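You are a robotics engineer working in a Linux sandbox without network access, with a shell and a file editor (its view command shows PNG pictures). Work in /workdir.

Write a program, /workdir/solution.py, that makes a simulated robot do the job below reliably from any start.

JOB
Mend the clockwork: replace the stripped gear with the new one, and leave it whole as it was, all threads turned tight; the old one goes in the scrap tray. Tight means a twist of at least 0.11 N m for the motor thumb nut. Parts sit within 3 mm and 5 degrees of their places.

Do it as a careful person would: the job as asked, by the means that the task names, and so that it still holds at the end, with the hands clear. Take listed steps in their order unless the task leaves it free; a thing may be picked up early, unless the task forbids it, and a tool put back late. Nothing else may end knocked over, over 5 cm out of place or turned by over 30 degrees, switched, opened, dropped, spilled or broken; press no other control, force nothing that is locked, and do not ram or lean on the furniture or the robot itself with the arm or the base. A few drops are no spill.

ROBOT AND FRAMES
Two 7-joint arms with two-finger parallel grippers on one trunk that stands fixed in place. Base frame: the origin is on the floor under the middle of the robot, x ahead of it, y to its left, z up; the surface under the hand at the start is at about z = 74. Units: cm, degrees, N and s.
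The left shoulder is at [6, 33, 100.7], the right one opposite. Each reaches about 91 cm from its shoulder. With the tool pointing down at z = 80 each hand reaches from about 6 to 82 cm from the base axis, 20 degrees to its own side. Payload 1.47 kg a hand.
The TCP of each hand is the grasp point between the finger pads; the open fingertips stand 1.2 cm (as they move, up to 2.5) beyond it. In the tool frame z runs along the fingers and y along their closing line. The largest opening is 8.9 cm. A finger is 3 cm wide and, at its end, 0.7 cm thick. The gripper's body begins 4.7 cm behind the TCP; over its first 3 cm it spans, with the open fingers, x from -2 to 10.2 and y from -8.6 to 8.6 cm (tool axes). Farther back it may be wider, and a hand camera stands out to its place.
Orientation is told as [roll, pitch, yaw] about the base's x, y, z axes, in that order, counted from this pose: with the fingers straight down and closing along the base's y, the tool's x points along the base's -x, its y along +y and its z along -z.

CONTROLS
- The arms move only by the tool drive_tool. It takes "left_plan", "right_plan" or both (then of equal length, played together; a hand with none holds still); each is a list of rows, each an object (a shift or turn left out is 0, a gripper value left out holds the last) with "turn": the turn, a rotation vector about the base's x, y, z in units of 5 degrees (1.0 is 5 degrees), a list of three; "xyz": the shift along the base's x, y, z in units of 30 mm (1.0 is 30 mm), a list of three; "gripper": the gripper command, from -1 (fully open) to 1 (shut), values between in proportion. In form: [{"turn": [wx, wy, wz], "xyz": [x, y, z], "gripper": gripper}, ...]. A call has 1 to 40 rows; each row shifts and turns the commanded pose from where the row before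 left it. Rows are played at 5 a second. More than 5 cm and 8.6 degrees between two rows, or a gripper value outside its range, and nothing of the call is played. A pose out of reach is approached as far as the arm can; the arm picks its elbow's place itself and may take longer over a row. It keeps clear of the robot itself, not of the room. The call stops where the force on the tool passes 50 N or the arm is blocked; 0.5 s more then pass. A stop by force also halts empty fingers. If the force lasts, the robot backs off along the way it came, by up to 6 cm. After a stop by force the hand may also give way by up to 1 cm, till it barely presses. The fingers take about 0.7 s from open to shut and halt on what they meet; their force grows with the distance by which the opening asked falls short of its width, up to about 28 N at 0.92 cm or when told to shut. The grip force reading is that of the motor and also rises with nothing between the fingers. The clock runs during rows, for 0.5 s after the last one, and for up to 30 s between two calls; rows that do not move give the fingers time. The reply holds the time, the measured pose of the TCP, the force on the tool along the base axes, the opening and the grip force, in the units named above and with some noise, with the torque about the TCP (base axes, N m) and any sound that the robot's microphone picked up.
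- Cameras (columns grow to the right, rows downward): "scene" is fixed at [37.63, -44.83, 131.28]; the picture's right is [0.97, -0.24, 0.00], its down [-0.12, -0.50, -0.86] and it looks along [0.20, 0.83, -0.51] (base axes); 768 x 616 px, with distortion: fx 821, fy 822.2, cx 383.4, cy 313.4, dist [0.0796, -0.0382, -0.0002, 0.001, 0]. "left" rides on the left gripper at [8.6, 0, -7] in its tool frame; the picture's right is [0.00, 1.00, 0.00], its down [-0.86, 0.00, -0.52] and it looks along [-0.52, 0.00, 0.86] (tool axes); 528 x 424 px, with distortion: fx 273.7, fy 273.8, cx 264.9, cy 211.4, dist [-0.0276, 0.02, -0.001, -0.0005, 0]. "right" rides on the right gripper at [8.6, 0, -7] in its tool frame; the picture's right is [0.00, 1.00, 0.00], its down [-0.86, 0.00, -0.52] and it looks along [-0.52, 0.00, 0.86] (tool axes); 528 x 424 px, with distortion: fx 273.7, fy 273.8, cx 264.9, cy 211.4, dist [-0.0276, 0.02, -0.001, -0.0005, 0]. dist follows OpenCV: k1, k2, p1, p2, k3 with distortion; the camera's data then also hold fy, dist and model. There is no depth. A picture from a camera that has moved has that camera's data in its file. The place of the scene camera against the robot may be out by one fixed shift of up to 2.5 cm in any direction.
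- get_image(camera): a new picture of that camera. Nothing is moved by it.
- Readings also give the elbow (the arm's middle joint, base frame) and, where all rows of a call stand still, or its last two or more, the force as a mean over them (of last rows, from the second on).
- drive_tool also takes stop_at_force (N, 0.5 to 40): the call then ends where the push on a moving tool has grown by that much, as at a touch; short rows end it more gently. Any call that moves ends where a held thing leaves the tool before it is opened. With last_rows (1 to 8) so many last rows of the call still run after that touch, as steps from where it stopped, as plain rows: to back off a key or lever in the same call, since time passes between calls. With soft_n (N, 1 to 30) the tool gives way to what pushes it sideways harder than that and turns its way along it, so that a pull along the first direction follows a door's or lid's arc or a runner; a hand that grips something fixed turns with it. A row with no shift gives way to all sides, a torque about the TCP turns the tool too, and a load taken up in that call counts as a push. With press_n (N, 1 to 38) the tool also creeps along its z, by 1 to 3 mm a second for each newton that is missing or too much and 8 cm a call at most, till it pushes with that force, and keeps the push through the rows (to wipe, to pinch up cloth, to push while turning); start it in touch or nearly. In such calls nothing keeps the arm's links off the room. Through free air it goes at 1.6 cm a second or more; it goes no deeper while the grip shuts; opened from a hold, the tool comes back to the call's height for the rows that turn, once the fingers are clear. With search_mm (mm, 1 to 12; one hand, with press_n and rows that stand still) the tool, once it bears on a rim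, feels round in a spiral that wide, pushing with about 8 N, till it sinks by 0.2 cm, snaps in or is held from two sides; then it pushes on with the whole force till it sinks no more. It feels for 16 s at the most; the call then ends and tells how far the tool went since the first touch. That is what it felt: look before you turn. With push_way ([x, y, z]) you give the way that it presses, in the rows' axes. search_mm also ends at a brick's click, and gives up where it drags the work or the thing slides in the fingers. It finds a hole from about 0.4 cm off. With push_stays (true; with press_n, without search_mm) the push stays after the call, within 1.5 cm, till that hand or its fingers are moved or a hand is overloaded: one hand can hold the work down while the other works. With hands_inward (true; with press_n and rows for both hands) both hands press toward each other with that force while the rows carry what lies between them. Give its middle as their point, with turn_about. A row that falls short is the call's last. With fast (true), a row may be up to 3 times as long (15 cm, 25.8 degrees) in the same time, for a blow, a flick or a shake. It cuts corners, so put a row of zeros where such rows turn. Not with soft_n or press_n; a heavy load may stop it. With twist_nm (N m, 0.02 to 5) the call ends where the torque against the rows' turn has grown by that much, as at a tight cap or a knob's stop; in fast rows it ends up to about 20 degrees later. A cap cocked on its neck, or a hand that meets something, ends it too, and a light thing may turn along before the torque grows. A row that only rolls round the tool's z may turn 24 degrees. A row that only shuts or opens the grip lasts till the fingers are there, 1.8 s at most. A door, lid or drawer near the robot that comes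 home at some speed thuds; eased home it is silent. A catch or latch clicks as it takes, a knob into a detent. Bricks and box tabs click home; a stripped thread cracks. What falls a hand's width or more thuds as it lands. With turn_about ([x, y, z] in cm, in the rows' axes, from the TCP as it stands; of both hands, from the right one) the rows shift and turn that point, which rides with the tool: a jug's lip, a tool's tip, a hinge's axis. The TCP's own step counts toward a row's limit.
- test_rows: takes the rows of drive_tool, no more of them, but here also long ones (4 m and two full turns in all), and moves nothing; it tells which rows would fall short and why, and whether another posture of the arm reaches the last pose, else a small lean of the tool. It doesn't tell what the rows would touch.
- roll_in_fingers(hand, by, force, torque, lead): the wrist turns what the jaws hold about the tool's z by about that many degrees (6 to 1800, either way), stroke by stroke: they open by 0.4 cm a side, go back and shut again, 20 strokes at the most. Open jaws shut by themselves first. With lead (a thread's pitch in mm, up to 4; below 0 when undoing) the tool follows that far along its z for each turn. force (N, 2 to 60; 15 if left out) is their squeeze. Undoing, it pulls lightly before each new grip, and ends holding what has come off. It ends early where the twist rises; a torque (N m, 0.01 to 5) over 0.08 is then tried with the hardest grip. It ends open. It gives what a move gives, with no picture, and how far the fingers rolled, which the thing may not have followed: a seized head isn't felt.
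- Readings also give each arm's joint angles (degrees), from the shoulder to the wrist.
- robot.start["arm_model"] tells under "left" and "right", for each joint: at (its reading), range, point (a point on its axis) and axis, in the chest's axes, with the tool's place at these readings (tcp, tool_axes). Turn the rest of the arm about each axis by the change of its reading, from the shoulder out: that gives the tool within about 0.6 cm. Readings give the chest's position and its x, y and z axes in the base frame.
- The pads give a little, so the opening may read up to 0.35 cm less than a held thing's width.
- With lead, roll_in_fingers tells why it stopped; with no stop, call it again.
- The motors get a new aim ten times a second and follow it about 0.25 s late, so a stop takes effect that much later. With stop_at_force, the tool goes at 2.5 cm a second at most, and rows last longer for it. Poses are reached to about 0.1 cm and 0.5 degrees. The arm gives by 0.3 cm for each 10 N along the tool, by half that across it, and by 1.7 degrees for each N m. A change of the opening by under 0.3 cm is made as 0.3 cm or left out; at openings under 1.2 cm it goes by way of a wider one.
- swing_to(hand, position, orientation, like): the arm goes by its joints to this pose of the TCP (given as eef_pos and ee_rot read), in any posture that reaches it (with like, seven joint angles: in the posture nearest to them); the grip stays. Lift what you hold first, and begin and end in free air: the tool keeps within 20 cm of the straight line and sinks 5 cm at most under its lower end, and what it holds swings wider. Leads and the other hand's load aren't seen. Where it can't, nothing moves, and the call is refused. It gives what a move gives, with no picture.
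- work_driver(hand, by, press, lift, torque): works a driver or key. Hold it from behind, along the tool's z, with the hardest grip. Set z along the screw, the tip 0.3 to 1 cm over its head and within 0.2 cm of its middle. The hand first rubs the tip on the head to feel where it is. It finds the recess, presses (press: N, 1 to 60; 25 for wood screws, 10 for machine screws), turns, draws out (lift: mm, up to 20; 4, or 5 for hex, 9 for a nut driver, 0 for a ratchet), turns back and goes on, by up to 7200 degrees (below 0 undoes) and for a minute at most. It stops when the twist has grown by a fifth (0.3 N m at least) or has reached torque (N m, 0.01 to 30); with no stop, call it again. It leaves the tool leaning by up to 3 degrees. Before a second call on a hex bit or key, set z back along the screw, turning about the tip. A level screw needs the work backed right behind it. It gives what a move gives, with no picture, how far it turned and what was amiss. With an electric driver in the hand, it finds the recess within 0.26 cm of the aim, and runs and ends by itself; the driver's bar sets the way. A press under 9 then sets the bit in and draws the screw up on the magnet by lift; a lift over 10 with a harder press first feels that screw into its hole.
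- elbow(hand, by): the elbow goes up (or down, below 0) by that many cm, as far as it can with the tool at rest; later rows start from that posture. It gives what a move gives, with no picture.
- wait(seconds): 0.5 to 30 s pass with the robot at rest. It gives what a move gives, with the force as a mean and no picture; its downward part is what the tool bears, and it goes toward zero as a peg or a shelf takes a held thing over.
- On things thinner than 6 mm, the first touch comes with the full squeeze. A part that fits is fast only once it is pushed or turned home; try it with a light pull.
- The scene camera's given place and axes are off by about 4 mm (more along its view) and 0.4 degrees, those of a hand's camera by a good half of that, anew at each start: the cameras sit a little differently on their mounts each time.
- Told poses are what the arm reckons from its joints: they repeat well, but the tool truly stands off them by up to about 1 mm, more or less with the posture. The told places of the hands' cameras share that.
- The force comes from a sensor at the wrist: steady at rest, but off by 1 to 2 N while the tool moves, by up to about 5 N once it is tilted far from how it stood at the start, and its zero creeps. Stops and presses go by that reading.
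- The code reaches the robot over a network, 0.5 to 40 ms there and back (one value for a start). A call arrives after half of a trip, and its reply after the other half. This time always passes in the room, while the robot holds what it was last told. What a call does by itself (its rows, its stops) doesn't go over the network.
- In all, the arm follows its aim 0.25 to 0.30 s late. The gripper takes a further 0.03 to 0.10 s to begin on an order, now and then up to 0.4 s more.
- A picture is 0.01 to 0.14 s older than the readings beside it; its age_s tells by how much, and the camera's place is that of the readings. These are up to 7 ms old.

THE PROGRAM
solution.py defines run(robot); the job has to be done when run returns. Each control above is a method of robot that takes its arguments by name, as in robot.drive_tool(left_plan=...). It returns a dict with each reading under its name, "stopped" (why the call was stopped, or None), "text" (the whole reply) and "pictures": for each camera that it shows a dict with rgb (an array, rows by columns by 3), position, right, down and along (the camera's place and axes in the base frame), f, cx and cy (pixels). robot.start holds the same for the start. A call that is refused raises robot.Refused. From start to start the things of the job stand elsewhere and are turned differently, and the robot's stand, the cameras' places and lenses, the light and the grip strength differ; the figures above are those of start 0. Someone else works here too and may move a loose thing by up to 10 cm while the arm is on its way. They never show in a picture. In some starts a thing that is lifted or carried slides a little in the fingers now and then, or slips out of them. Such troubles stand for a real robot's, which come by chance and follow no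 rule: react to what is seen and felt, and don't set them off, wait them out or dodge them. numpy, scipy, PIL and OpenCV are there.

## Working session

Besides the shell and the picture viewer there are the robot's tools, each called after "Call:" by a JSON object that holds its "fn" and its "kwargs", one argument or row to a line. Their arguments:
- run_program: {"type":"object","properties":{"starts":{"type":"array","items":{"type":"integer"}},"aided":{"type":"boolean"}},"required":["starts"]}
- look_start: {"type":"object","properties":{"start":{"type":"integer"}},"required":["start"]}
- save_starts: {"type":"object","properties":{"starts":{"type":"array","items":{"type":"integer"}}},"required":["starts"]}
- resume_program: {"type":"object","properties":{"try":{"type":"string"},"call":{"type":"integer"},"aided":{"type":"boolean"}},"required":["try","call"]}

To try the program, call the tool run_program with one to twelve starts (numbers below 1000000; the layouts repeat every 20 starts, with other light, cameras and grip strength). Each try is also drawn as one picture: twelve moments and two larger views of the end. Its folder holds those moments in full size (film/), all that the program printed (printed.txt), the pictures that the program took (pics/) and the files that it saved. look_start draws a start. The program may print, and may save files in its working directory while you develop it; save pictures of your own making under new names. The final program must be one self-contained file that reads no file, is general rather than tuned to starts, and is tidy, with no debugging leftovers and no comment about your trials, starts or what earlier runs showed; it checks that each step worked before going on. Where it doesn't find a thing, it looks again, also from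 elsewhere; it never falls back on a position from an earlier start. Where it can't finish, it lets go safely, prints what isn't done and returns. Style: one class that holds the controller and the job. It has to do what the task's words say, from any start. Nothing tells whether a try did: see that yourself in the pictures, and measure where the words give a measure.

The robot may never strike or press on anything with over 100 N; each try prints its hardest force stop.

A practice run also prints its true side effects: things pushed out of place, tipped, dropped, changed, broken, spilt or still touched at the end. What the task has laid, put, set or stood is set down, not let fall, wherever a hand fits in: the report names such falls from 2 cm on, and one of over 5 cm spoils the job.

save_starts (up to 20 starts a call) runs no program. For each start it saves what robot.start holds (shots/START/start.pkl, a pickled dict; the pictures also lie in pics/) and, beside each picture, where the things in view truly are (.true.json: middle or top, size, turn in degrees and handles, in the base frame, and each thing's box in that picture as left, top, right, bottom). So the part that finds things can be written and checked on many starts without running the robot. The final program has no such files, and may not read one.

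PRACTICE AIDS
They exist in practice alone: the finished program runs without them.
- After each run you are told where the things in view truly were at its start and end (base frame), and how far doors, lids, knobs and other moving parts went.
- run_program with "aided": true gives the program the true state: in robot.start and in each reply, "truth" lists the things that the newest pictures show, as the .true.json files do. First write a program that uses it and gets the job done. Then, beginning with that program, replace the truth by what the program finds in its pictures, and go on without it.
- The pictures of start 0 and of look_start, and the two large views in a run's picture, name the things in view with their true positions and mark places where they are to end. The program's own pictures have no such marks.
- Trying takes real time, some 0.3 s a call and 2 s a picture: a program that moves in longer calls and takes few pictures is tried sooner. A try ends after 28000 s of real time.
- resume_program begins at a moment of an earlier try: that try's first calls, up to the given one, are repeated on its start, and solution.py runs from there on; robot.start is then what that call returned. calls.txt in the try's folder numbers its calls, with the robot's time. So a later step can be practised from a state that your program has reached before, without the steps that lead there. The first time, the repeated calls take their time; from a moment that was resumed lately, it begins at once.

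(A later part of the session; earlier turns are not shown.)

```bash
        if not self.setbacks and not self.handy(part, pose):
            self.lose(part, pose)
            raise self.Setback(f'the {part.name} stands in an awkward place')
        self.travel(np.r_[self.grasp_point(part, pose)[:2], TRAVEL], self.roomy_yaw(part, pose)[0])
        self.grasp(part, pose, TABLE)
        self.free |= self.beyond(self.places.pop(part), part.half) < 1.5
        self.lift(self.aim[2] + 1.5, step=0.5)

    def load(self, rotation):
        """Points on the held part and on the hand, from the part's middle, with the hand so rotated."""
        part = self.grip.turn.apply(hull(self.held))
        return rotation.apply(np.vstack([part, hand_shape(self.grip.width) - self.grip.middle]))

    def set_down(self, spot, floor):
        """Lowers the held part at a spot till it touches; returns how far above the floor that is."""
        rotation = attitude(self.yaw, self.lean)
        goal = np.r_[spot[:2], floor - self.load(rotation)[:, 2].min()] - rotation.apply(self.grip.middle)
        self.move(np.r_[goal[:2], self.aim[2]])
        self.move(goal + 2.6 * UP)
        early = self.lower(goal - 0.5 * UP, 3, step=0.2) - 0.5
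        self.note('set down', round(early, 2))
        return early

    def lay_down(self, pitch=0):
        """Puts the held part on a free place of the table, with the hand at that pitch."""
        part, yaw, tried, earlier = self.held, self.work_yaw(), [], np.inf
        tilt = pitch * spin(yaw)[:, 1]
        rotation = attitude(yaw, tilt)
        points = self.load(rotation)
        for _ in range(4):
            spot = self.parking_place(part, points - points[:, 2].min() * UP, WRIST * rotation.apply(UP), tried)
            self.travel(np.r_[(spot - rotation.apply(self.grip.middle))[:2], TRAVEL], yaw)
            if pitch:
                self.lean = tilt
                self.move(self.aim[:3])
            early = self.set_down(spot, TABLE)
            if early < 0.85 or abs(early - earlier) < 0.15:
                if part in self.astray:
                    self.astray[part] = spot[:2]
                else:
                    self.places[part] = self.held_pose()
                self.let_go()
                return
            tried.append(spot)
            earlier = early
        raise self.Setback(f'no place was found for the {part.name}')

    def scrap(self):
        """Stands the held gear in the tray."""
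        if self.set_down(self.find(TRAY), TABLE + TRAY_FLOOR) > 1.2:
            raise self.Setback('the floor of the tray was not felt')
        self.places[self.held] = self.held_pose()
        self.let_go()

    def offer(self):
        """Lowers the held part over its axle or studs, into its seat or onto the start of its thread."""
        part = self.held
        yaw = self.work_yaw()
        if part == COVER:
            yaw = wrap(self.yaw + self.motor[2] - self.held_pose()[2] + 200) - 200
        self.approach(part, yaw)
        hover = TABLE + (AXLE_HEIGHT if part in (GOVERNOR, NEW_GEAR) else PIN_HEIGHT) + part.grasp + 0.9
        self.move(np.r_[self.grasp_point(part, self.seat(part)[0])[:2], hover], yaw)
        view = self.look()
        found = self.in_hand(view)
        if found is None:
            self.lay_down()
            raise self.Setback(f'the {part.name} has shifted in the fingers')
        if not self.measure_motor(view):
            raise self.Setback('the motor could not be measured')
        (pose, foot), (seat, seat_foot) = found, self.seat(part)
        turn = wrap(seat[2] - pose[2])
        goal = point(seat, seat_foot) + spin(turn) @ (self.position - point(pose, foot))
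        self.move(np.r_[goal[:2], hover - 0.6], self.yaw + turn)
        self.note('offer', part.name, goal.round(2), (self.position - goal).round(2), round(turn, 2))
        rest = THREAD_LENGTH * (part in NUTS)
        self.lower(goal + (rest - 0.15) * UP, 4)
        self.note('short', round(self.position[2] - goal[2] - rest, 2), self.force)
        if self.position[2] - goal[2] > rest + 0.25:
            self.lift(hover, step=0.4)
            self.lay_down()
            raise self.Setback(f'the {part.name} does not go into its seat')
        self.fitted.add(part)

    def run_down(self):
        """Turns the held nut down its thread till it bears on something; returns by how much."""
        nut = self.held
        low, high = self.stroke_yaws(nut)
        seated_height = self.seat(nut)[1] + nut.grasp
        rise, turned = self.position[2] - seated_height, 0
        while turned < 10 * 360:
            start = self.yaw
            stopped = self.roll(low - start, 24 if turned < 5 * 360 and not self.setbacks else 12, twist_nm=0.09)
            turned += start - self.yaw
            if stopped:
                twists = [self.twist]
                for _ in range(2):
                    self.roll(-4)
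                    twists.append(self.twist)
                self.note('stop at', round(turned), twists)
                if max(twists) > 0.07:
                    return turned
            if self.yaw < low + 15:
                self.regrip(high, seated_height + max(rise - turned / STROKE * STROKE_LEAD, 0))
        if self.draw_up(TABLE + PIN_HEIGHT + nut.grasp + 0.4):
            self.lay_down()
        raise self.Setback(f'the {nut.name} does not take its thread')

    def tighten(self):
        """Turns the held nut on in small steps till it is tight, and lets go of it."""
        nut, most, motor_yaw = self.held, 0.0, self.motor[2]
        self.regrip(self.stroke_yaws(nut)[1], self.seat(nut)[1] + nut.grasp)
        for step in range(1, 55):
            self.roll(-4)
            most = max(most, self.twist)
            if most >= TIGHT:
                break
            if step % 6 == 0 and self.measure_motor(self.look()) and abs(self.motor[2] - motor_yaw) > 5:
                break
        self.note('tight', most, step)
        self.let_go()
        if most < TIGHT_ENOUGH:
            raise self.Setback(f'the {nut.name} took only {most} N m')

    # ------------------------------------------------- parts that have fallen

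    def circle(self, part, site):
        """Looks at a site from all sides that have room; returns the views, with the evidence for the part."""
        yaws = [bearing(site) - 180 + angle for angle in (135, 55, -25, -105)]
        if abs(self.yaw - yaws[-1]) < abs(self.yaw - yaws[0]):
            yaws.reverse()
        views = []
        for yaw in yaws:
            goal = point(np.r_[site, yaw], TRAVEL, -2)
            if self.crowding(goal + hand_shape(FULL_GAP - SLACK) @ spin(yaw).T, part, 0.5) < 0.1:
                self.travel(goal, yaw, FULL_GAP)
                view = self.look(overwrite=False)
                views.append(dict(view, evidence=self.evidence(view, part)))
        return views

    def evidence(self, view, part):
        """1 where a picture has the part's colour, -1 where not, 0 on the hand and on other brassy things."""
        image = (2 * self.colour(view, part.colour) - 1) * ~view['hand']
        for pose, half, low, high, brassy in self.solids(part):
            if brassy:
                corners = point(pose, 0) + prism((half[0] + 0.15,), low - 0.1, high + 0.1)
                cv2.fillConvexPoly(image, cv2.convexHull(np.int32(self.pixels(view, corners))), 0)
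        return image

    def scan(self, views, part, site, shunned):
        """Where the views best agree on a blob of the part's colour and size: the score and the point."""
        def blob(points):
            distance = outside(points, part.half[:1])
            return (shares(distance < 0) - shares(np.abs(distance - 0.85) < 0.35)) / len(views)

        def allowed(spots):
            apart = [np.linalg.norm(spots[..., :2] - other[:2], axis=2) > 1.5 for other in shunned]
            return np.all([room[self.cell_of(spots)] > 0, *apart], axis=0)
        room = self.bare | (self.beyond(self.motor, (7, 8.2)) < 1)
        for other, pose in self.places.items():
            room |= self.beyond(pose, other.half) < 1
        room = cv2.dilate(np.uint8(room), np.ones((5, 5)))
        layers = [(view, np.maximum(view['evidence'], 0), blob) for view in views]
        heights = TABLE + np.arange(0.7, 9, 0.7)
        results = [self.match(layers, np.r_[site, z], 20, 4, allowed=allowed) for z in heights]
        best = int(np.argmax([score for score, _ in results]))
        return results[best][0], np.r_[results[best][1][:2], heights[best]]

    def fit_outline(self, views, part, guess):
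        """Fits the part's outline to the views: how well it agrees, its bulk's middle and its rotation."""
        size, shapes = part.half[-1], pieces(part)
        span = 2 * size + 1.2
        step, patches = span / 64, []
        for view in views:
            place = self.camera(view)[0]
            distance = np.linalg.norm(guess - place)
            axes = Rotation.align_vectors([guess - place], [UP])[0].as_matrix()
            sheet = (guess + grid(span, span, step) @ axes.T).transpose(1, 0, 2)
            patches.append((place, axes, distance, self.sample(view, view['evidence'], sheet)))

        def overlap(middle, turn):
            placed = [(middle + corners @ turn.T, int(coloured)) for corners, coloured in shapes]
            total = area = 0
            for place, axes, distance, evidence in patches:
                painted = np.zeros(evidence.shape, np.uint8)
                for corners, coloured in placed[::1 if turn[:, 2] @ (place - middle) > 0 else -1]:
                    local = (corners - place) @ axes
                    outline = np.int32(16 * (64 + local[:, :2] * distance / local[:, 2:] / step))
                    cv2.fillConvexPoly(painted, cv2.convexHull(outline), coloured, shift=4)
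                total += evidence[painted > 0].sum()
                area += np.abs(evidence[painted > 0]).sum()
            return total, total / max(area, 1)

        def refine(middle, turn):
            best = overlap(middle, turn)
            for stride in 0.4 * 0.5 ** np.arange(6):
                moves = [(size * way[:3], Rotation.from_rotvec(way[3:]).as_matrix())
                         for way in stride * np.vstack([np.eye(6), -np.eye(6)])]
                before = None
                while best != before:
                    before = best
                    for shift, twist in moves:
                        trial = overlap(middle + turn @ shift, turn @ twist)
                        if trial > best:
                            best, middle, turn = trial, middle + turn @ shift, turn @ twist
            return best, middle, Rotation.from_matrix(turn)
        starts = [(heading, 0) for heading in range(0, 360, 30)] if part == COVER else (
            [(0, 0), (0, 180)] + [(heading + tilt, tilt) for tilt in (45, 90, 135) for heading in range(0, 360, 60)])
        fits = [refine(guess, about('ZY', start).as_matrix()) for start in starts]
        (_, agreement), middle, turn = max(fits, key=lambda fit: fit[0])
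        self.note('fits', [(round(f[0][0]), round(np.degrees(np.arccos(np.clip(f[2].apply(UP)[2], -1, 1))))) for f in sorted(fits, key=lambda fit: -fit[0][0])[:9]])
        return agreement, middle, turn

    def locate(self, part):
        """Searches for a part that may lie anyhow; returns its bulk's middle and its rotation."""
        shunned = []
        for site in [self.astray[part]] + [self.motor[:2] + offset for offset in SEARCH_SITES]:
            views = self.circle(part, site)
            if any(self.measure_motor(view) for view in views):
                views = [dict(view, evidence=self.evidence(view, part)) for view in views]
            for _ in range(3 if len(views) > 1 else 0):
                score, guess = self.scan(views, part, site, shunned)
                self.note('scan', round(score, 2), guess)
                if score < 0.08:
                    break
                if np.linalg.norm(guess[:2] - site) > 5 + 4 * (part == COVER):
                    site = guess[:2]
                    views = self.circle(part, site) or views
                    continue
                agreement, middle, turn = self.fit_outline(views, part, guess)
                self.note('outline', round(agreement, 2), middle, turn.apply(UP))
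                if agreement > 0.4:
                    return middle, turn
                shunned.append(guess)
        raise self.Setback(f'the {part.name} was not found')

    def plan_grip(self, part, middle, turn):
        """A way to take a lying part that lets the hand turn it farthest toward upright as it sets it down.

        Returns the hand's rotation at the part, the grip, and the hand's pitch for setting it down.
        """
        width = 2 * part.half[0]
        hand, body, tip = hand_shape(width), hull(part), fingertip(width)
        holds = np.array([[x, 0, depth - tip] for x in np.linspace(-1.1, 1.1, 12) for depth in np.arange(0.35, 1.2, 0.1)])
        shallow = 2 * np.maximum(0.7 - tip - holds[:, 2], 0) ** 2 + 0.15 * holds[:, 0] ** 2
        if part == COVER:
            frames = [turn * about('z', angle) for angle in (-90, 90)]
        else:
            x, y, z = turn.apply(UP)
            turn = about('ZY', np.degrees([np.arctan2(y, x), np.arctan2(np.hypot(x, y), z)]))
            frames = [turn * about('z', angle) for angle in range(0, 360, 15)]
            frames = [frame for frame in frames if abs(frame.apply([0, 1, 0])[2]) < 0.27]
        plans = []
        for frame in frames:
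            for angle in range(-180, 180, 5):
                rotation = frame * about('y', -angle)
                yaw, tilt = yaw_and_tilt(rotation, bearing(middle) - 160)
                lean = 27 + 25 * (part == COVER)
                if np.linalg.norm(tilt) > lean or not WRIST_RANGE[0] < wrist_angle(middle, yaw) < WRIST_RANGE[1]:
                    continue
                in_hand = rotation.inv() * turn
                reach = np.linalg.norm((middle + WRIST * rotation.apply(UP))[:2] - SHOULDER)
                lows = [(about('y', pitch).apply(hand)[:, 2].min() - about('y', pitch).apply(holds)[:, 2]
                         - (about('y', pitch) * in_hand).apply(body)[:, 2].min()) for pitch in PITCHES]
                costs = 0.02 * np.abs(wrap(angle + PITCHES))[:, None] + 4 * np.maximum(0.05 - np.array(lows), 0)
                costs += shallow + max(reach - UPRIGHT_REACH, 0) + 0.002 * (np.abs(PITCHES)[:, None] + np.linalg.norm(tilt))
                plans.append((rotation, in_hand, costs))
        points = np.array([middle + rotation.apply(hand) - rotation.apply(holds)[:, None] for rotation, _, _ in plans])
        costs = np.array([costs for _, _, costs in plans]) + 8 * self.crowding(points - 0.12 * UP, part, 0.15)[:, None]
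        costs += 0.25 * max(self.setbacks - 1, 0) * np.random.default_rng(self.setbacks).random((len(plans), 1, 1))
        best, pitch, hold = np.unravel_index(costs.argmin(), costs.shape)
        rotation, in_hand, _ = plans[best]
        self.note('plan', round(costs.min(), 2), yaw_and_tilt(rotation, -180), holds[hold] + tip * UP, PITCHES[pitch], (about('y', PITCHES[pitch]) * in_hand).apply(UP))
        return rotation, Grip(width, holds[hold], in_hand), PITCHES[pitch]

    def turn_up(self, part, middle, turn):
        """Takes a lying part and sets it down on a free place, as nearly upright as one grip allows."""
        rotation, grip, pitch = self.plan_grip(part, middle, turn)
        goal = middle - rotation.apply(grip.middle)
        yaw, tilt = yaw_and_tilt(rotation, bearing(middle) - 160)
        self.travel(np.r_[goal[:2], TRAVEL], yaw, grip.width + SLACK)
        self.lean = tilt
        self.move(np.r_[goal[:2], TRAVEL])
        if self.lower(goal, 5, step=0.4) > 0.3:
            raise self.Setback(f'the fingers met something on their way to the {part.name}')
        self.close_on(part, grip)
        if not self.draw_up(min(goal[2] + 3, TRAVEL)):
            self.let_go()
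            raise self.Setback(f'the {part.name} is caught')
        self.lay_down(pitch)

    def recover(self, part):
        """Gets a part that is astray to stand upright on the table, unless it is in its seat."""
        if self.held:
            self.lay_down()
        for _ in range(8):
            middle, turn = self.locate(part)
            yaw, tilt = yaw_and_tilt(turn, 0)
            pose, foot = np.r_[middle[:2], yaw * (part == COVER)], middle[2] - part.bulk
            seat, seat_foot = self.seat(part)
            upright = np.linalg.norm(tilt) < (4 if part == COVER else 15)
            if (upright and np.linalg.norm(pose[:2] - seat[:2]) < 0.4 and (part != COVER or abs(wrap(yaw - seat[2])) < 5)
                    and foot - seat_foot < 0.3 + THREAD_LENGTH * (part in NUTS)):
                self.fitted.add(part)
            elif upright and foot < TABLE + 0.25 and self.handy(part, pose):
                self.places[part] = pose
            else:
                self.astray[part] = middle[:2]
                self.turn_up(part, middle, turn)
                continue
            del self.astray[part]
            return
        raise self.Setback(f'the {part.name} could not be stood up')

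    # ------------------------------------------------------------------ the job

    def remove(self, part):
        """Takes a part off the motor and parks it; the stripped gear goes into the tray."""
        if part in NUTS and part in self.fitted:
            self.unscrew(part)
        elif part in self.fitted:
            self.lift_off(part)
        if part == OLD_GEAR:
            if not self.held:
                self.pick_up(part)
            self.scrap()
        elif self.held:
            self.lay_down()

    def fit(self, part):
        """Puts a gear, the governor or the cover into its seat."""
        if part in self.fitted:
            return
        if not self.held:
            self.pick_up(part)
        self.offer()
        self.let_go()
        self.check_seat(part)

    def check_seat(self, part):
        if not self.seated(self.approach(part), part):
            self.lose(part, self.seat(part)[0])
            raise self.Setback(f'the {part.name} is not seen in its seat')

    def screw_on(self, nut):
        """Sets a nut on its stud and turns it tight."""
        fresh = nut not in self.fitted
        if fresh:
            if not self.held:
                self.pick_up(nut)
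            self.offer()
        else:
            self.take_seated(nut)
        if self.run_down() < 4 * 360 and fresh:
            self.let_go()
            self.remove(nut)
            raise self.Setback(f'the {nut.name} jammed before it was down')
        self.tighten()
        self.check_seat(nut)

    def check_tray(self, gear):
        """Sees to it that the gear is in the tray at the end."""
        if self.setbacks:
            self.remove(gear)
        tray = self.find(TRAY)
        if self.spot(self.view, gear, tray, 3.5, TABLE + TRAY_FLOOR) is None:
            self.lose(gear, tray)
            raise self.Setback(f'the {gear.name} is not seen in the tray')

    def back_off(self):
        """Brings the hand up out of the work after a setback."""
        if self.held in self.fitted:
            self.let_go()
        elif not self.held and self.grip and self.gap < self.grip.width + 0.5:
            self.set_jaws(self.grip.width + SLACK)
        self.lift(max(TRAVEL, self.aim[2]), step=1)
        self.tuck_elbow()

    def attempt(self, step, *arguments):
        """Does a step, and again after each setback; returns whether it worked."""
        for self.setbacks in range(8):
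            try:
                if self.setbacks:
                    self.back_off()
                for part in list(self.astray):
                    self.recover(part)
                step(*arguments)
                return True
            except (self.Setback, self.robot.Refused) as setback:
                print(setback)
                self.note('SETBACK', setback)
        return False

    def withdraw(self):
        """Puts down what the hand still holds, and takes it clear of the work."""
        try:
            self.back_off()
            if self.held:
                self.lay_down()
            self.lift(TRAVEL + 8)
        except (self.Setback, self.robot.Refused) as setback:
            print(setback)

    def run(self):
        self.park_right_arm()
        steps = [('find the motor', self.survey)]
        steps += [(f'take off the {part.name}', self.remove, part) for part in (*NUTS, COVER, GOVERNOR, OLD_GEAR)]
        steps += [(f'fit the {part.name}', self.fit, part) for part in (NEW_GEAR, GOVERNOR, COVER)]
        steps += [(f'tighten the {nut.name}', self.screw_on, nut) for nut in NUTS]
        steps += [('see the stripped gear in the tray', self.check_tray, OLD_GEAR)]
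        while steps and self.attempt(*steps[0][1:]):
            steps.pop(0)
        self.withdraw()
        print('Not done: ' + '; '.join(step[0] for step in steps) if steps else 'The clockwork is mended.')


def run(robot):
    Mender(robot).run()
E
cat core_a.py core_b.py > core.py && rm core_a.py core_b.py && python3 -c "import core" && wc -l core.py && grep -n "opening\|grip_spot" core.py
```

```text
1307 core.py
```

```bash
cd /workdir && ls && sed -n 1,450p core.py
```

```text
core.py
core_v1.py
crop.py
dev
ex1.py
ex2.py
ex3.py
ex4.py
ex5.py
kin.py
lib.py
mk.py
mont.py
mounts.pkl
ortho.py
pics
pm.py
proto.py
runs
shots
solution.py
start0
t1.py
t2.py
t3.py
t4.py
t5.py
t6.py
t7.py
v
vis.py
"""Mends the clockwork motor: the stripped gear is swapped for the new one.

The left arm does the work and its camera finds and measures everything. Lengths are in cm, angles
in degrees. A pose is (x, y, yaw). The motor's own frame has y along the cover, toward its stripe.
"""
from collections import namedtuple

import cv2
import numpy as np
from scipy.optimize import least_squares
from scipy.spatial.transform import Rotation

TABLE = 74.0
TRAVEL = TABLE + 12.5           # height of the TCP at which a held part clears the motor
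SURVEY = TABLE + 28.0
SHOULDER = np.array([6.0, 33.0])
UPRIGHT_REACH = 69.0            # from the shoulder; farther out the tool has to lean
WRIST = 24.7                    # from the TCP to the wrist's centre
FULL_GAP = 8.9
SLACK = 1.2                     # by so much the jaws open wider than a part, and are asked to shut narrower
WRIST_RANGE = (-125, 160)       # yaws of the tool, counted from the middle of the last joint's range
PITCHES = np.arange(-25, 71, 5)     # at which a part can be set down; above 0 the camera is raised
UP = np.array([0.0, 0.0, 1.0])
LEVEL = np.zeros(3)
WORK_YAW = -90.0                # the camera on the motor's +y side, the jaws across the cover
RIGHT_PARK = np.array([32.0, -28.0, TABLE + 31])
STILL = {'xyz': [0, 0, 0]}

# Hue range and saturation range of each material, after white balance.
COLOURS = {
    'blue': (205, 245, 0.35, 1.0), 'yellow': (44, 60, 0.55, 1.0), 'brass': (35, 44, 0.42, 1.0),
    'wood': (25, 36, 0.3, 0.53), 'orange': (10, 23, 0.55, 1.0), 'brown': (21, 34, 0.42, 0.8),
    'green': (100, 150, 0.2, 1.0),
}
# Weights of red, green and blue under which a hole in that material stands out best.
HOLE_CONTRAST = {'blue': (-1, 0, 1), 'yellow': (1, 0, -1), 'brass': (0, 1, 1), 'brown': (1, 1, 0), 'green': (1, 1, 1)}

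# half: half sizes; bulk, top, grasp: heights of the widest portion, the top and the TCP over the foot;
# width: the jaws' gap on it; profile: radius, top and whether it has the part's colour, from the foot up;
# seat: y and foot height on the motor; shelf: where to park it, in the motor's frame.
Part = namedtuple('Part', 'name colour half bulk top bore grasp width profile seat shelf')
NUT_A = Part('first thumb nut', 'brass', (0.95,), 0.75, 1.3, 0.27, 2.8, 1.87,
             ((0.55, 0.2, True), (0.95, 1.3, True)), (-6.2, 6.1), (-1, -14))
NUT_B = NUT_A._replace(name='second thumb nut', seat=(6.2, 6.1), shelf=(-8, -14))
COVER = Part('cover', 'yellow', (1.9, 7.62), 0.9, 1.0, 0.2, 2.65, 3.81, (), (0.0, 5.05), (-18.5, -2))
GOVERNOR = Part('governor', 'green', (1.3,), 1.15, 1.7, 0.21, 3.3, 2.6,
                ((0.9, 0.6, False), (1.3, 1.7, True)), (-3.3, 4.2), (-11.5, -2))
NEW_GEAR = Part('new gear', 'brass', (1.97,), 0.45, 2.2, 0.21, 3.7, 1.29,
                ((0.65, 0.2, True), (1.97, 0.7, True), (0.65, 2.2, True)), (-0.4, 3.7), (-11.5, 5))
OLD_GEAR = NEW_GEAR._replace(name='stripped gear', colour='brown')
TRAY = Part('scrap tray', 'orange', (5.0, 4.25), 1.5, 2.2, 0, 0, 0, (), None, None)
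NUTS = (NUT_A, NUT_B)

# How a part sits in the hand: the jaws' gap, and its bulk's middle and its rotation in the hand's frame.
Grip = namedtuple('Grip', 'width middle turn')

# What stays on the motor: x, y, half sizes, lowest and highest height, whether it is of brass.
FIXTURES = (
    (0, 0, (7.0, 8.2), 0, 1.9, False),                                          # base
    (0, -6.2, (0.55,), 1.9, 6.0, True), (0, 6.2, (0.55,), 1.9, 6.0, True),      # posts
    (0, -6.2, (0.25,), 6.0, 7.4, False), (0, 6.2, (0.25,), 6.0, 7.4, False),    # studs
    (0, -0.4, (0.45,), 1.9, 3.7, True), (0, -0.4, (0.2,), 3.7, 6.55, False),    # the gear's axle
    (0, -3.3, (0.4,), 1.9, 6.55, False),                                        # the governor's axle
    (0, 2.6, (2.1,), 3.2, 4.6, False), (0, 2.6, (0.7,), 4.6, 6.55, False),      # steel gear
    (3.8, 2.6, (2.8,), 1.9, 4.2, False), (3.8, 2.6, (1.75,), 4.2, 8.1, False),  # barrel and winder
)

COVER_GRIP = -1.2               # y of the grip on the cover, clear of the winder
STRIPE = 4.45                   # y of its dark stripe
TRAY_FLOOR = 0.4
PLATE_HEIGHT = 1.87
PIN_HEIGHT = 7.4                # the studs' tips
AXLE_HEIGHT = 6.55
PLATE_MIDDLE = np.array([0.9, 0.0, 0.0])
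PLATE_HOLES = PLATE_MIDDLE + np.array([[1.27 * i, 1.27 * j, 0] for i in range(-4, 5) for j in np.arange(-5.5, 6)])
COVER_HOLES = np.array([[1.27 * i, 1.27 * j, 0] for i in (-1, 0, 1) for j in np.arange(-5.5, 6)
                        if j != 3.5 and (i or j in (5.5, 1.5, 0.5, -1.5, -3.5, -5.5))])

THREAD_LENGTH = 0.5
STROKE = 216                    # one turn of the wrist on a nut
STROKE_LEAD = 0.08 * STROKE / 360
TIGHT, TIGHT_ENOUGH = 0.18, 0.13    # N m

# Where the TCP goes to look: for the motor (x, y), and from the motor on (x, y and the tool's yaw).
OVERLOOKS = ((45, 18), (45, -2), (58, 22), (32, 24))
CALIBRATION_POSES = ((3, 5, -90), (-4, -6, -90), (-2, 0, -180), (3, -5, -270), (-4, 6, -270))
LOOKOUTS = ((-7, 17, -270), (-7, -2, -270), (-7, -6, -90), (-18, 10, -315), (0, 20, -240), (-16, -10, -60),
            (0, -12, -120), (-7, 14, -90))
SEARCH_SITES = ((-3, 0), (-14, -13), (-14, 14), (3, 20), (3, -14), (-12, 26))

CELL = 0.5                      # the map of the free table top
MAP_CENTRE, MAP_HALF = np.array([50.0, 20.0, TABLE]), 50.0


def jaws(gap):
    """The row that sets the jaws to a gap."""
    return {'gripper': 1 - 2 * gap / FULL_GAP}


def shares(mask):
    """Equal weights over a mask that sum to one."""
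    return np.float32(mask) / max(mask.sum(), 1)


def spin(yaw):
    """Matrix of a turn about the vertical."""
    return Rotation.from_euler('z', yaw, degrees=True).as_matrix()


def about(axis, angle):
    return Rotation.from_euler(axis, angle, degrees=True)


def attitude(yaw, tilt):
    """The tool's rotation for a yaw and then a tilt, which is a level rotation vector."""
    return Rotation.from_rotvec(tilt, degrees=True) * about('z', yaw)


def yaw_and_tilt(rotation, near_yaw):
    _, _, z, w = rotation.as_quat()
    yaw = near_yaw + wrap(np.degrees(2 * np.arctan2(z, w)) - near_yaw)
    return yaw, (rotation * about('z', -yaw)).as_rotvec(degrees=True)


def wrap(angle, period=360):
    return (angle + period / 2) % period - period / 2


def bearing(place):
    """The direction from the shoulder to a place."""
    return float(np.degrees(np.arctan2(place[1] - SHOULDER[1], place[0] - SHOULDER[0])))


def wrist_angle(place, yaw):
    """About where the last joint stands when the tool is over a place at a yaw."""
    return yaw + 180 - bearing(place)


def point(pose, height, x=0.0, y=0.0):
    """The point (x, y) of a pose's own frame at the given height."""
    return np.array([pose[0], pose[1], height]) + spin(pose[2]) @ [x, y, 0]


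def grid(half_x, half_y, step):
    xs, ys = (np.arange(-round(h / step), round(h / step) + 1) * step for h in (half_x, half_y))
    x, y = np.meshgrid(xs, ys, indexing='ij')
    return np.stack([x, y, 0 * x], -1)


def outside(points, half):
    """How far points lie outside a disc or a rectangle about the origin."""
    if len(half) == 1:
        return np.hypot(points[..., 0], points[..., 1]) - half[0]
    return (np.abs(points[..., :2]) - half).max(-1)


def prism(half, low, high):
    """The corners of a drum or a box about the z axis."""
    outline = ([half[0] * spin(angle)[:2, 0] for angle in range(0, 360, 18)] if len(half) == 1
               else [(x * half[0], y * half[1]) for x in (-1, 1) for y in (-1, 1)])
    return np.array([[x, y, z] for z in (low, high) for x, y in outline])


def sections(part):
    """Half sizes, foot, top and whether it has the part's colour, for each section of a part."""
    if not part.profile:
        return [(part.half, 0, part.top, True)]
    feet = [0] + [top for _, top, _ in part.profile]
    return [((radius,), foot, top, coloured) for foot, (radius, top, coloured) in zip(feet, part.profile)]


def pieces(part):
    """A part's convex pieces about its bulk's middle, from the foot up, and whether each has its colour."""
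    shapes = [(prism(half, foot, top), coloured) for half, foot, top, coloured in sections(part)]
    if part == COVER:
        shapes.append((prism((1.9, 0.4), part.top, part.top) + [0, STRIPE, 0], False))
    else:
        foot, top = ((prism((part.bore,), z, z), False) for z in (0, part.top))
        shapes = [foot, *shapes, top]
    return [(corners - part.bulk * UP, coloured) for corners, coloured in shapes]


def hull(part):
    """Points on the outside of a part, about its bulk's middle."""
    if part == COVER:
        return np.vstack([prism((1.9, y), 0, part.top) for y in np.linspace(1, 7.62, 4)]) - part.bulk * UP
    return np.vstack([corners for corners, coloured in pieces(part)[1:-1]])


def fingertip(gap):
    """How far the fingers reach beyond the TCP."""
    return 2.5 - 1.35 * (gap / FULL_GAP) ** 2


def hand_shape(width):
    """Points on the hand as it shuts on a part; its frame has z toward the wrist and the camera at -x."""
    tip, jaw = fingertip(width), (width + SLACK) / 2
    side = [(x, y, rise - tip) for x in np.linspace(-1.5, 1.5, 5)
            for rise, thickness in ((0, 0.7), (1.2, 1.0), (2.4, 1.5)) for y in (width / 2, jaw + 0.1, jaw + thickness)]
    side += [(x, jaw + y, z) for x in (-1.9, 0, 1.9) for y, z in ((0, 2.0), (2.5, 2.0), (3.5, 3.5), (5, 4.7))]
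    side += [(x, 2.2, 4.7) for x in (-10.2, -7.5, -5, 2)] + [(3.8, 3.0, z) for z in (9, 14, 19, 24)]
    return np.vstack([side, np.multiply(side, [1, -1, 1])])


class Mender:
    """The arm's controller, the vision and the job."""

    class Setback(Exception):
        """A step went wrong and may be tried again."""

    def __init__(self, robot):
        self.robot = robot
        self.state = robot.start
        self.aim = self.measured_aim(-90)   # commanded position, yaw and tilt of the tool
        self.lean = LEVEL                   # the tilt that moves are to end with
        self.mount = np.zeros(6)            # correction of the camera's told place and axes
        self.motor = None
        self.held = None
        self.grip = None
        self.fitted = {*NUTS, COVER, GOVERNOR, OLD_GEAR}
        self.places = {}                    # poses of the things that stand upright on the table
        self.astray = {}                    # where parts that lie anyhow were last
        self.setbacks = 0                   # in the present step
        self.view = None                    # the latest picture
        self.cells = MAP_CENTRE + grid(MAP_HALF, MAP_HALF, CELL)
        self.free = np.zeros(self.cells.shape[:2], bool)
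        self.bare = self.free.copy()        # the cells that were ever seen free

    def note(self, *words):
        pass

    # ---------------------------------------------------------------- the arm

    @property
    def position(self):
        return np.array(self.state['left_eef_pos'], float)

    @property
    def rotation(self):
        return Rotation.from_euler('xyz', self.state['left_ee_rot'], degrees=True)

    @property
    def force(self):
        return np.array(self.state['left_ft_force'], float)

    @property
    def twist(self):
        return self.state['left_ft_torque'][2]

    @property
    def gap(self):
        return self.state['left_finger_gap']

    @property
    def yaw(self):
        return self.aim[3]

    def measured_aim(self, near_yaw):
        yaw, tilt = yaw_and_tilt(self.rotation, near_yaw)
        return np.r_[self.position, yaw, tilt]

    def drive(self, rows, aim, **guard):
        """Plays rows that end at the aim; returns whether the guard stopped them."""
        self.state = self.robot.drive_tool(left_plan=rows, **guard)
        stopped = self.state['stopped']
        self.aim = self.measured_aim((self.yaw + aim[3]) / 2) if stopped else aim
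        if self.held and (self.gap < self.grip.width - 0.4 or 'left the tool' in (stopped or '')):
            part, self.held = self.held, None
            self.lose(part, self.position)
            raise self.Setback(f'the {part.name} slipped out of the fingers')
        if stopped and not guard:
            raise self.Setback(f'the arm was {stopped}')
        return bool(stopped)

    def move(self, goal, yaw=None, gap=None, step=4.0, **guard):
        """Goes straight to the goal; returns whether the guard stopped it."""
        way = np.r_[goal, self.yaw if yaw is None else yaw, self.lean] - self.aim
        count = int(np.ceil(max(np.linalg.norm(way[:3]) / step, (abs(way[3]) + np.linalg.norm(way[4:])) / 8, 1)))
        aims = self.aim + np.linspace(0, 1, count + 1)[:, None] * way
        for first in range(0, count, 39):
            leg = aims[first:first + 40]
            turns = [(attitude(b[3], b[4:]) * attitude(a[3], a[4:]).inv()).as_rotvec(degrees=True)
                     for a, b in zip(leg, leg[1:])]
            rows = [{'xyz': list(way[:3] / count / 3), 'turn': list(turn / 5)} for turn in turns]
            if gap is not None:
                rows[0].update(jaws(gap))
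            if self.drive(rows + [STILL], leg[-1].copy(), **guard):
                return True
        if np.linalg.norm(self.force) < 1.5:
            self.aim[:3] += 0.3 * (self.position - self.aim[:3])
        return False

    def roll(self, angle, rate=24, before=(), after=(), **guard):
        """Turns the upright tool about its own axis, between other rows that leave it in place."""
        count = max(int(np.ceil(abs(angle) / rate)), 1)
        rows = [*before, *[{'turn': [0, 0, angle / count / 5]}] * count, *after]
        return self.drive(rows, np.r_[self.aim[:3], self.yaw + angle, spin(angle) @ self.aim[4:]], **guard)

    def set_jaws(self, gap):
        self.drive([jaws(gap)], self.aim)

    def lift(self, height, step=4.0, **guard):
        return self.move(np.r_[self.aim[:2], height], step=step, **guard)

    def lower(self, goal, force, step=0.1):
        """Feels its way down to the goal; returns how far short of it something was met."""
        met = np.inf
        while self.move(goal, step=step, stop_at_force=force):
            met, earlier = self.position[2], met
            if met > earlier - 0.1 or met < goal[2] + 0.25:
                return met - goal[2]
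        return 0.0

    @staticmethod
    def elbow_wish(goal, yaw):
        """The y at which the elbow stays clear of whatever is to the left, however the wrist turns next."""
        return 0.8 * SHOULDER[1] + 0.2 * goal[1] - 3 - 0.04 * wrist_angle(goal, yaw)

    def posture(self, goal, yaw):
        """Joint angles that reach a pose with the elbow where it is wished."""
        model, wanted = self.robot.start['arm_model']['left'], attitude(yaw, self.lean)
        tool = Rotation.from_matrix(np.transpose(model['tool_axes'])) * about('y', 180)

        def errors(angles):
            turn, shift, joints = Rotation.identity(), np.array(self.state['chest position']), []
            for pivot, axis, change in zip(np.array(model['point']), np.array(model['axis']), angles - model['at']):
                joints.append(turn.apply(pivot) + shift)
                turn = turn * Rotation.from_rotvec(axis * change, degrees=True)
                shift = joints[-1] - turn.apply(pivot)
            return np.r_[turn.apply(model['tcp']) + shift - goal, 30 * (turn * tool * wanted.inv()).as_rotvec(),
                         0.1 * (joints[3][1] - self.elbow_wish(goal, yaw))]
        low, high = np.transpose(model['range']) + [[10], [-10]]
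        guess = np.clip([40 - bearing(goal), 20, -30, 115, 0, 65, wrist_angle(goal, yaw)], low + 1, high - 1)
        return least_squares(errors, guess, bounds=(low, high), max_nfev=40).x

    def swing(self, goal, yaw):
        """Goes by the joints into a good posture at a pose in free air."""
        try:
            self.state = self.robot.swing_to(
                hand='left', position=list(goal), like=list(self.posture(goal, yaw)),
                orientation=list(attitude(yaw, self.lean).as_euler('xyz', degrees=True)))
        except self.robot.Refused as refusal:
            print('the posture was kept:', refusal)
            return
        self.aim = self.measured_aim(yaw)

    def tuck_elbow(self):
        """Takes a better posture if the elbow has wandered outward and the hand is empty."""
        goal = self.aim[:3].copy()
        if not self.held and self.state['left_elbow'][1] > self.elbow_wish(goal, self.yaw) + 5:
            self.lift(max(goal[2], TRAVEL + 6))
            self.swing(self.aim[:3], self.yaw)
            self.move(goal)

    def travel(self, goal, yaw, gap=None):
        """Goes over the top of everything to a goal at least as high, leaning if it is far."""
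        if self.aim[2] < TRAVEL - 0.2:
            self.lift(TRAVEL)
        way = goal[:2] - SHOULDER
        lean = np.degrees(np.arcsin(np.clip((np.linalg.norm(way) - UPRIGHT_REACH) / WRIST, 0, 0.5)))
        self.lean = lean * np.array([way[1], -way[0], 0]) / np.linalg.norm(way)
        self.move(goal, yaw, gap)
        self.tuck_elbow()

    def park_right_arm(self):
        way = RIGHT_PARK - self.state['right_eef_pos']
        count = int(np.linalg.norm(way) / 4.5) + 1
        self.state = self.robot.drive_tool(right_plan=[{'xyz': list(way / count / 3)}] * count)

    # ------------------------------------------------------------- the camera

    def look(self, overwrite=True):
        """Takes a picture, and updates the map of the table with it."""
        self.view = self.develop(self.robot.get_image(camera='left')['pictures']['left'])
        self.view['hand'] = self.hand_mask(self.view)
        if self.mount.any():
            self.map_table(self.view, overwrite and not self.held and not self.astray)
        return self.view

    @staticmethod
    def develop(picture):
        """Balances a picture's colours on its grey things."""
        rgb = cv2.GaussianBlur(np.asarray(picture['rgb'], np.float32), (0, 0), 0.7) + 1
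        samples = rgb[::4, ::4].reshape(-1, 3)
        samples = samples[(samples.min(1) > 25) & (samples.max(1) < 235)]
        gain = np.ones(3, np.float32)
        for limit in (0.3, 0.15, 0.08):
            grey = samples[np.ptp(samples * gain, axis=1) < limit * (samples * gain).max(1)]
            if len(grey) > 100:
                gain = 1 / np.median(grey / grey.mean(1, keepdims=True), axis=0)
        axes = Rotation.from_matrix([picture['right'], picture['down'], picture['along']]).as_matrix()
        return dict(picture, rgb=rgb * gain, hsv=cv2.cvtColor(rgb * gain, cv2.COLOR_RGB2HSV), axes=axes)

    def camera(self, view, mount=None):
        """The camera's true place and axes (as rows)."""
        mount = self.mount if mount is None else mount
        return (view['position'] + mount[:3] @ view['axes'],
                Rotation.from_rotvec(mount[3:], degrees=True).as_matrix().T @ view['axes'])

    def pixels(self, view, points):
        place, axes = self.camera(view)
        local = (points - place) @ axes.T
        x, y = np.moveaxis(local[..., :2] / np.maximum(local[..., 2:], 1e-3), -1, 0)
        k1, k2, p1, p2, k3 = view['dist']
        r = np.minimum(x * x + y * y, 4)
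        scale = 1 + r * (k1 + r * (k2 + r * k3))
        column = view['cx'] + view['f'] * (x * scale + 2 * p1 * x * y + p2 * (r + 2 * x * x))
        row = view['cy'] + view['fy'] * (y * scale + p1 * (r + 2 * y * y) + 2 * p2 * x * y)
        return np.clip(np.stack([column, row], -1), -5000, 5000).astype(np.float32)

    def sample(self, view, image, points):
        """The image's values at a sheet of points in the room."""
        return cv2.remap(np.float32(image), self.pixels(view, points), None, cv2.INTER_LINEAR)

    @staticmethod
    def colour(view, name):
        hue_low, hue_high, low, high = COLOURS[name]
        hue, saturation, value = np.moveaxis(view['hsv'], 2, 0)
        return np.float32((hue > hue_low) & (hue < hue_high) & (saturation > low) & (saturation < high) & (value > 18))

    def match(self, layers, centre, radius, size, angles=(0,), allowed=None):
        """Best fit of (view, image, pattern) layers on a level plane near the centre: its score and pose."""
        step = 0.1 if size < 4 else 0.2
        own, spots = grid(size, size, step), centre + grid(radius, radius, step)
        sheet = centre + grid(radius + size, radius + size, step)
        images = [self.sample(view, image, sheet) for view, image, _ in layers]
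        bias = -0.003 * np.linalg.norm(spots - centre, axis=2) - (0 if allowed is None else 9 * ~allowed(spots))
        best = -np.inf, None
        for angle in angles:
            turned = own @ spin(angle)
            score = bias + sum(cv2.matchTemplate(image, np.float32(pattern(turned)), cv2.TM_CCORR)
                               for image, (_, _, pattern) in zip(images, layers))
            at = np.unravel_index(score.argmax(), score.shape)
            if score[at] > best[0]:
                best = score[at], np.r_[spots[at][:2], angle]
        return best

    def holes(self, view, colour, origin, yaw, holes, radius, reach):
        """Finds holes near their expected places; returns those found and their rays in the camera's axes."""
        step = 0.04
        own = grid(*(np.abs(holes[:, :2]).max(0) + reach + 0.7), step)
        sheet = origin + own @ spin(yaw).T
        image = self.sample(view, view['rgb'] @ HOLE_CONTRAST[colour], sheet)
        distance = np.linalg.norm(grid(radius + 0.3, radius + 0.3, step), axis=2)
        disc, rim = distance <= radius, np.abs(distance - radius - 0.21) < 0.07
        around = np.maximum(cv2.filter2D(image, -1, shares(rim)), 8)
        depth = 1 - cv2.filter2D(image, -1, shares(disc)) / around
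        peaks = (depth > 0.3) & (depth == cv2.dilate(depth, np.ones((7, 7))))
        peaks &= cv2.erode(image, np.uint8(rim)) > 0.5 * around
        place, axes = self.camera(view)
```

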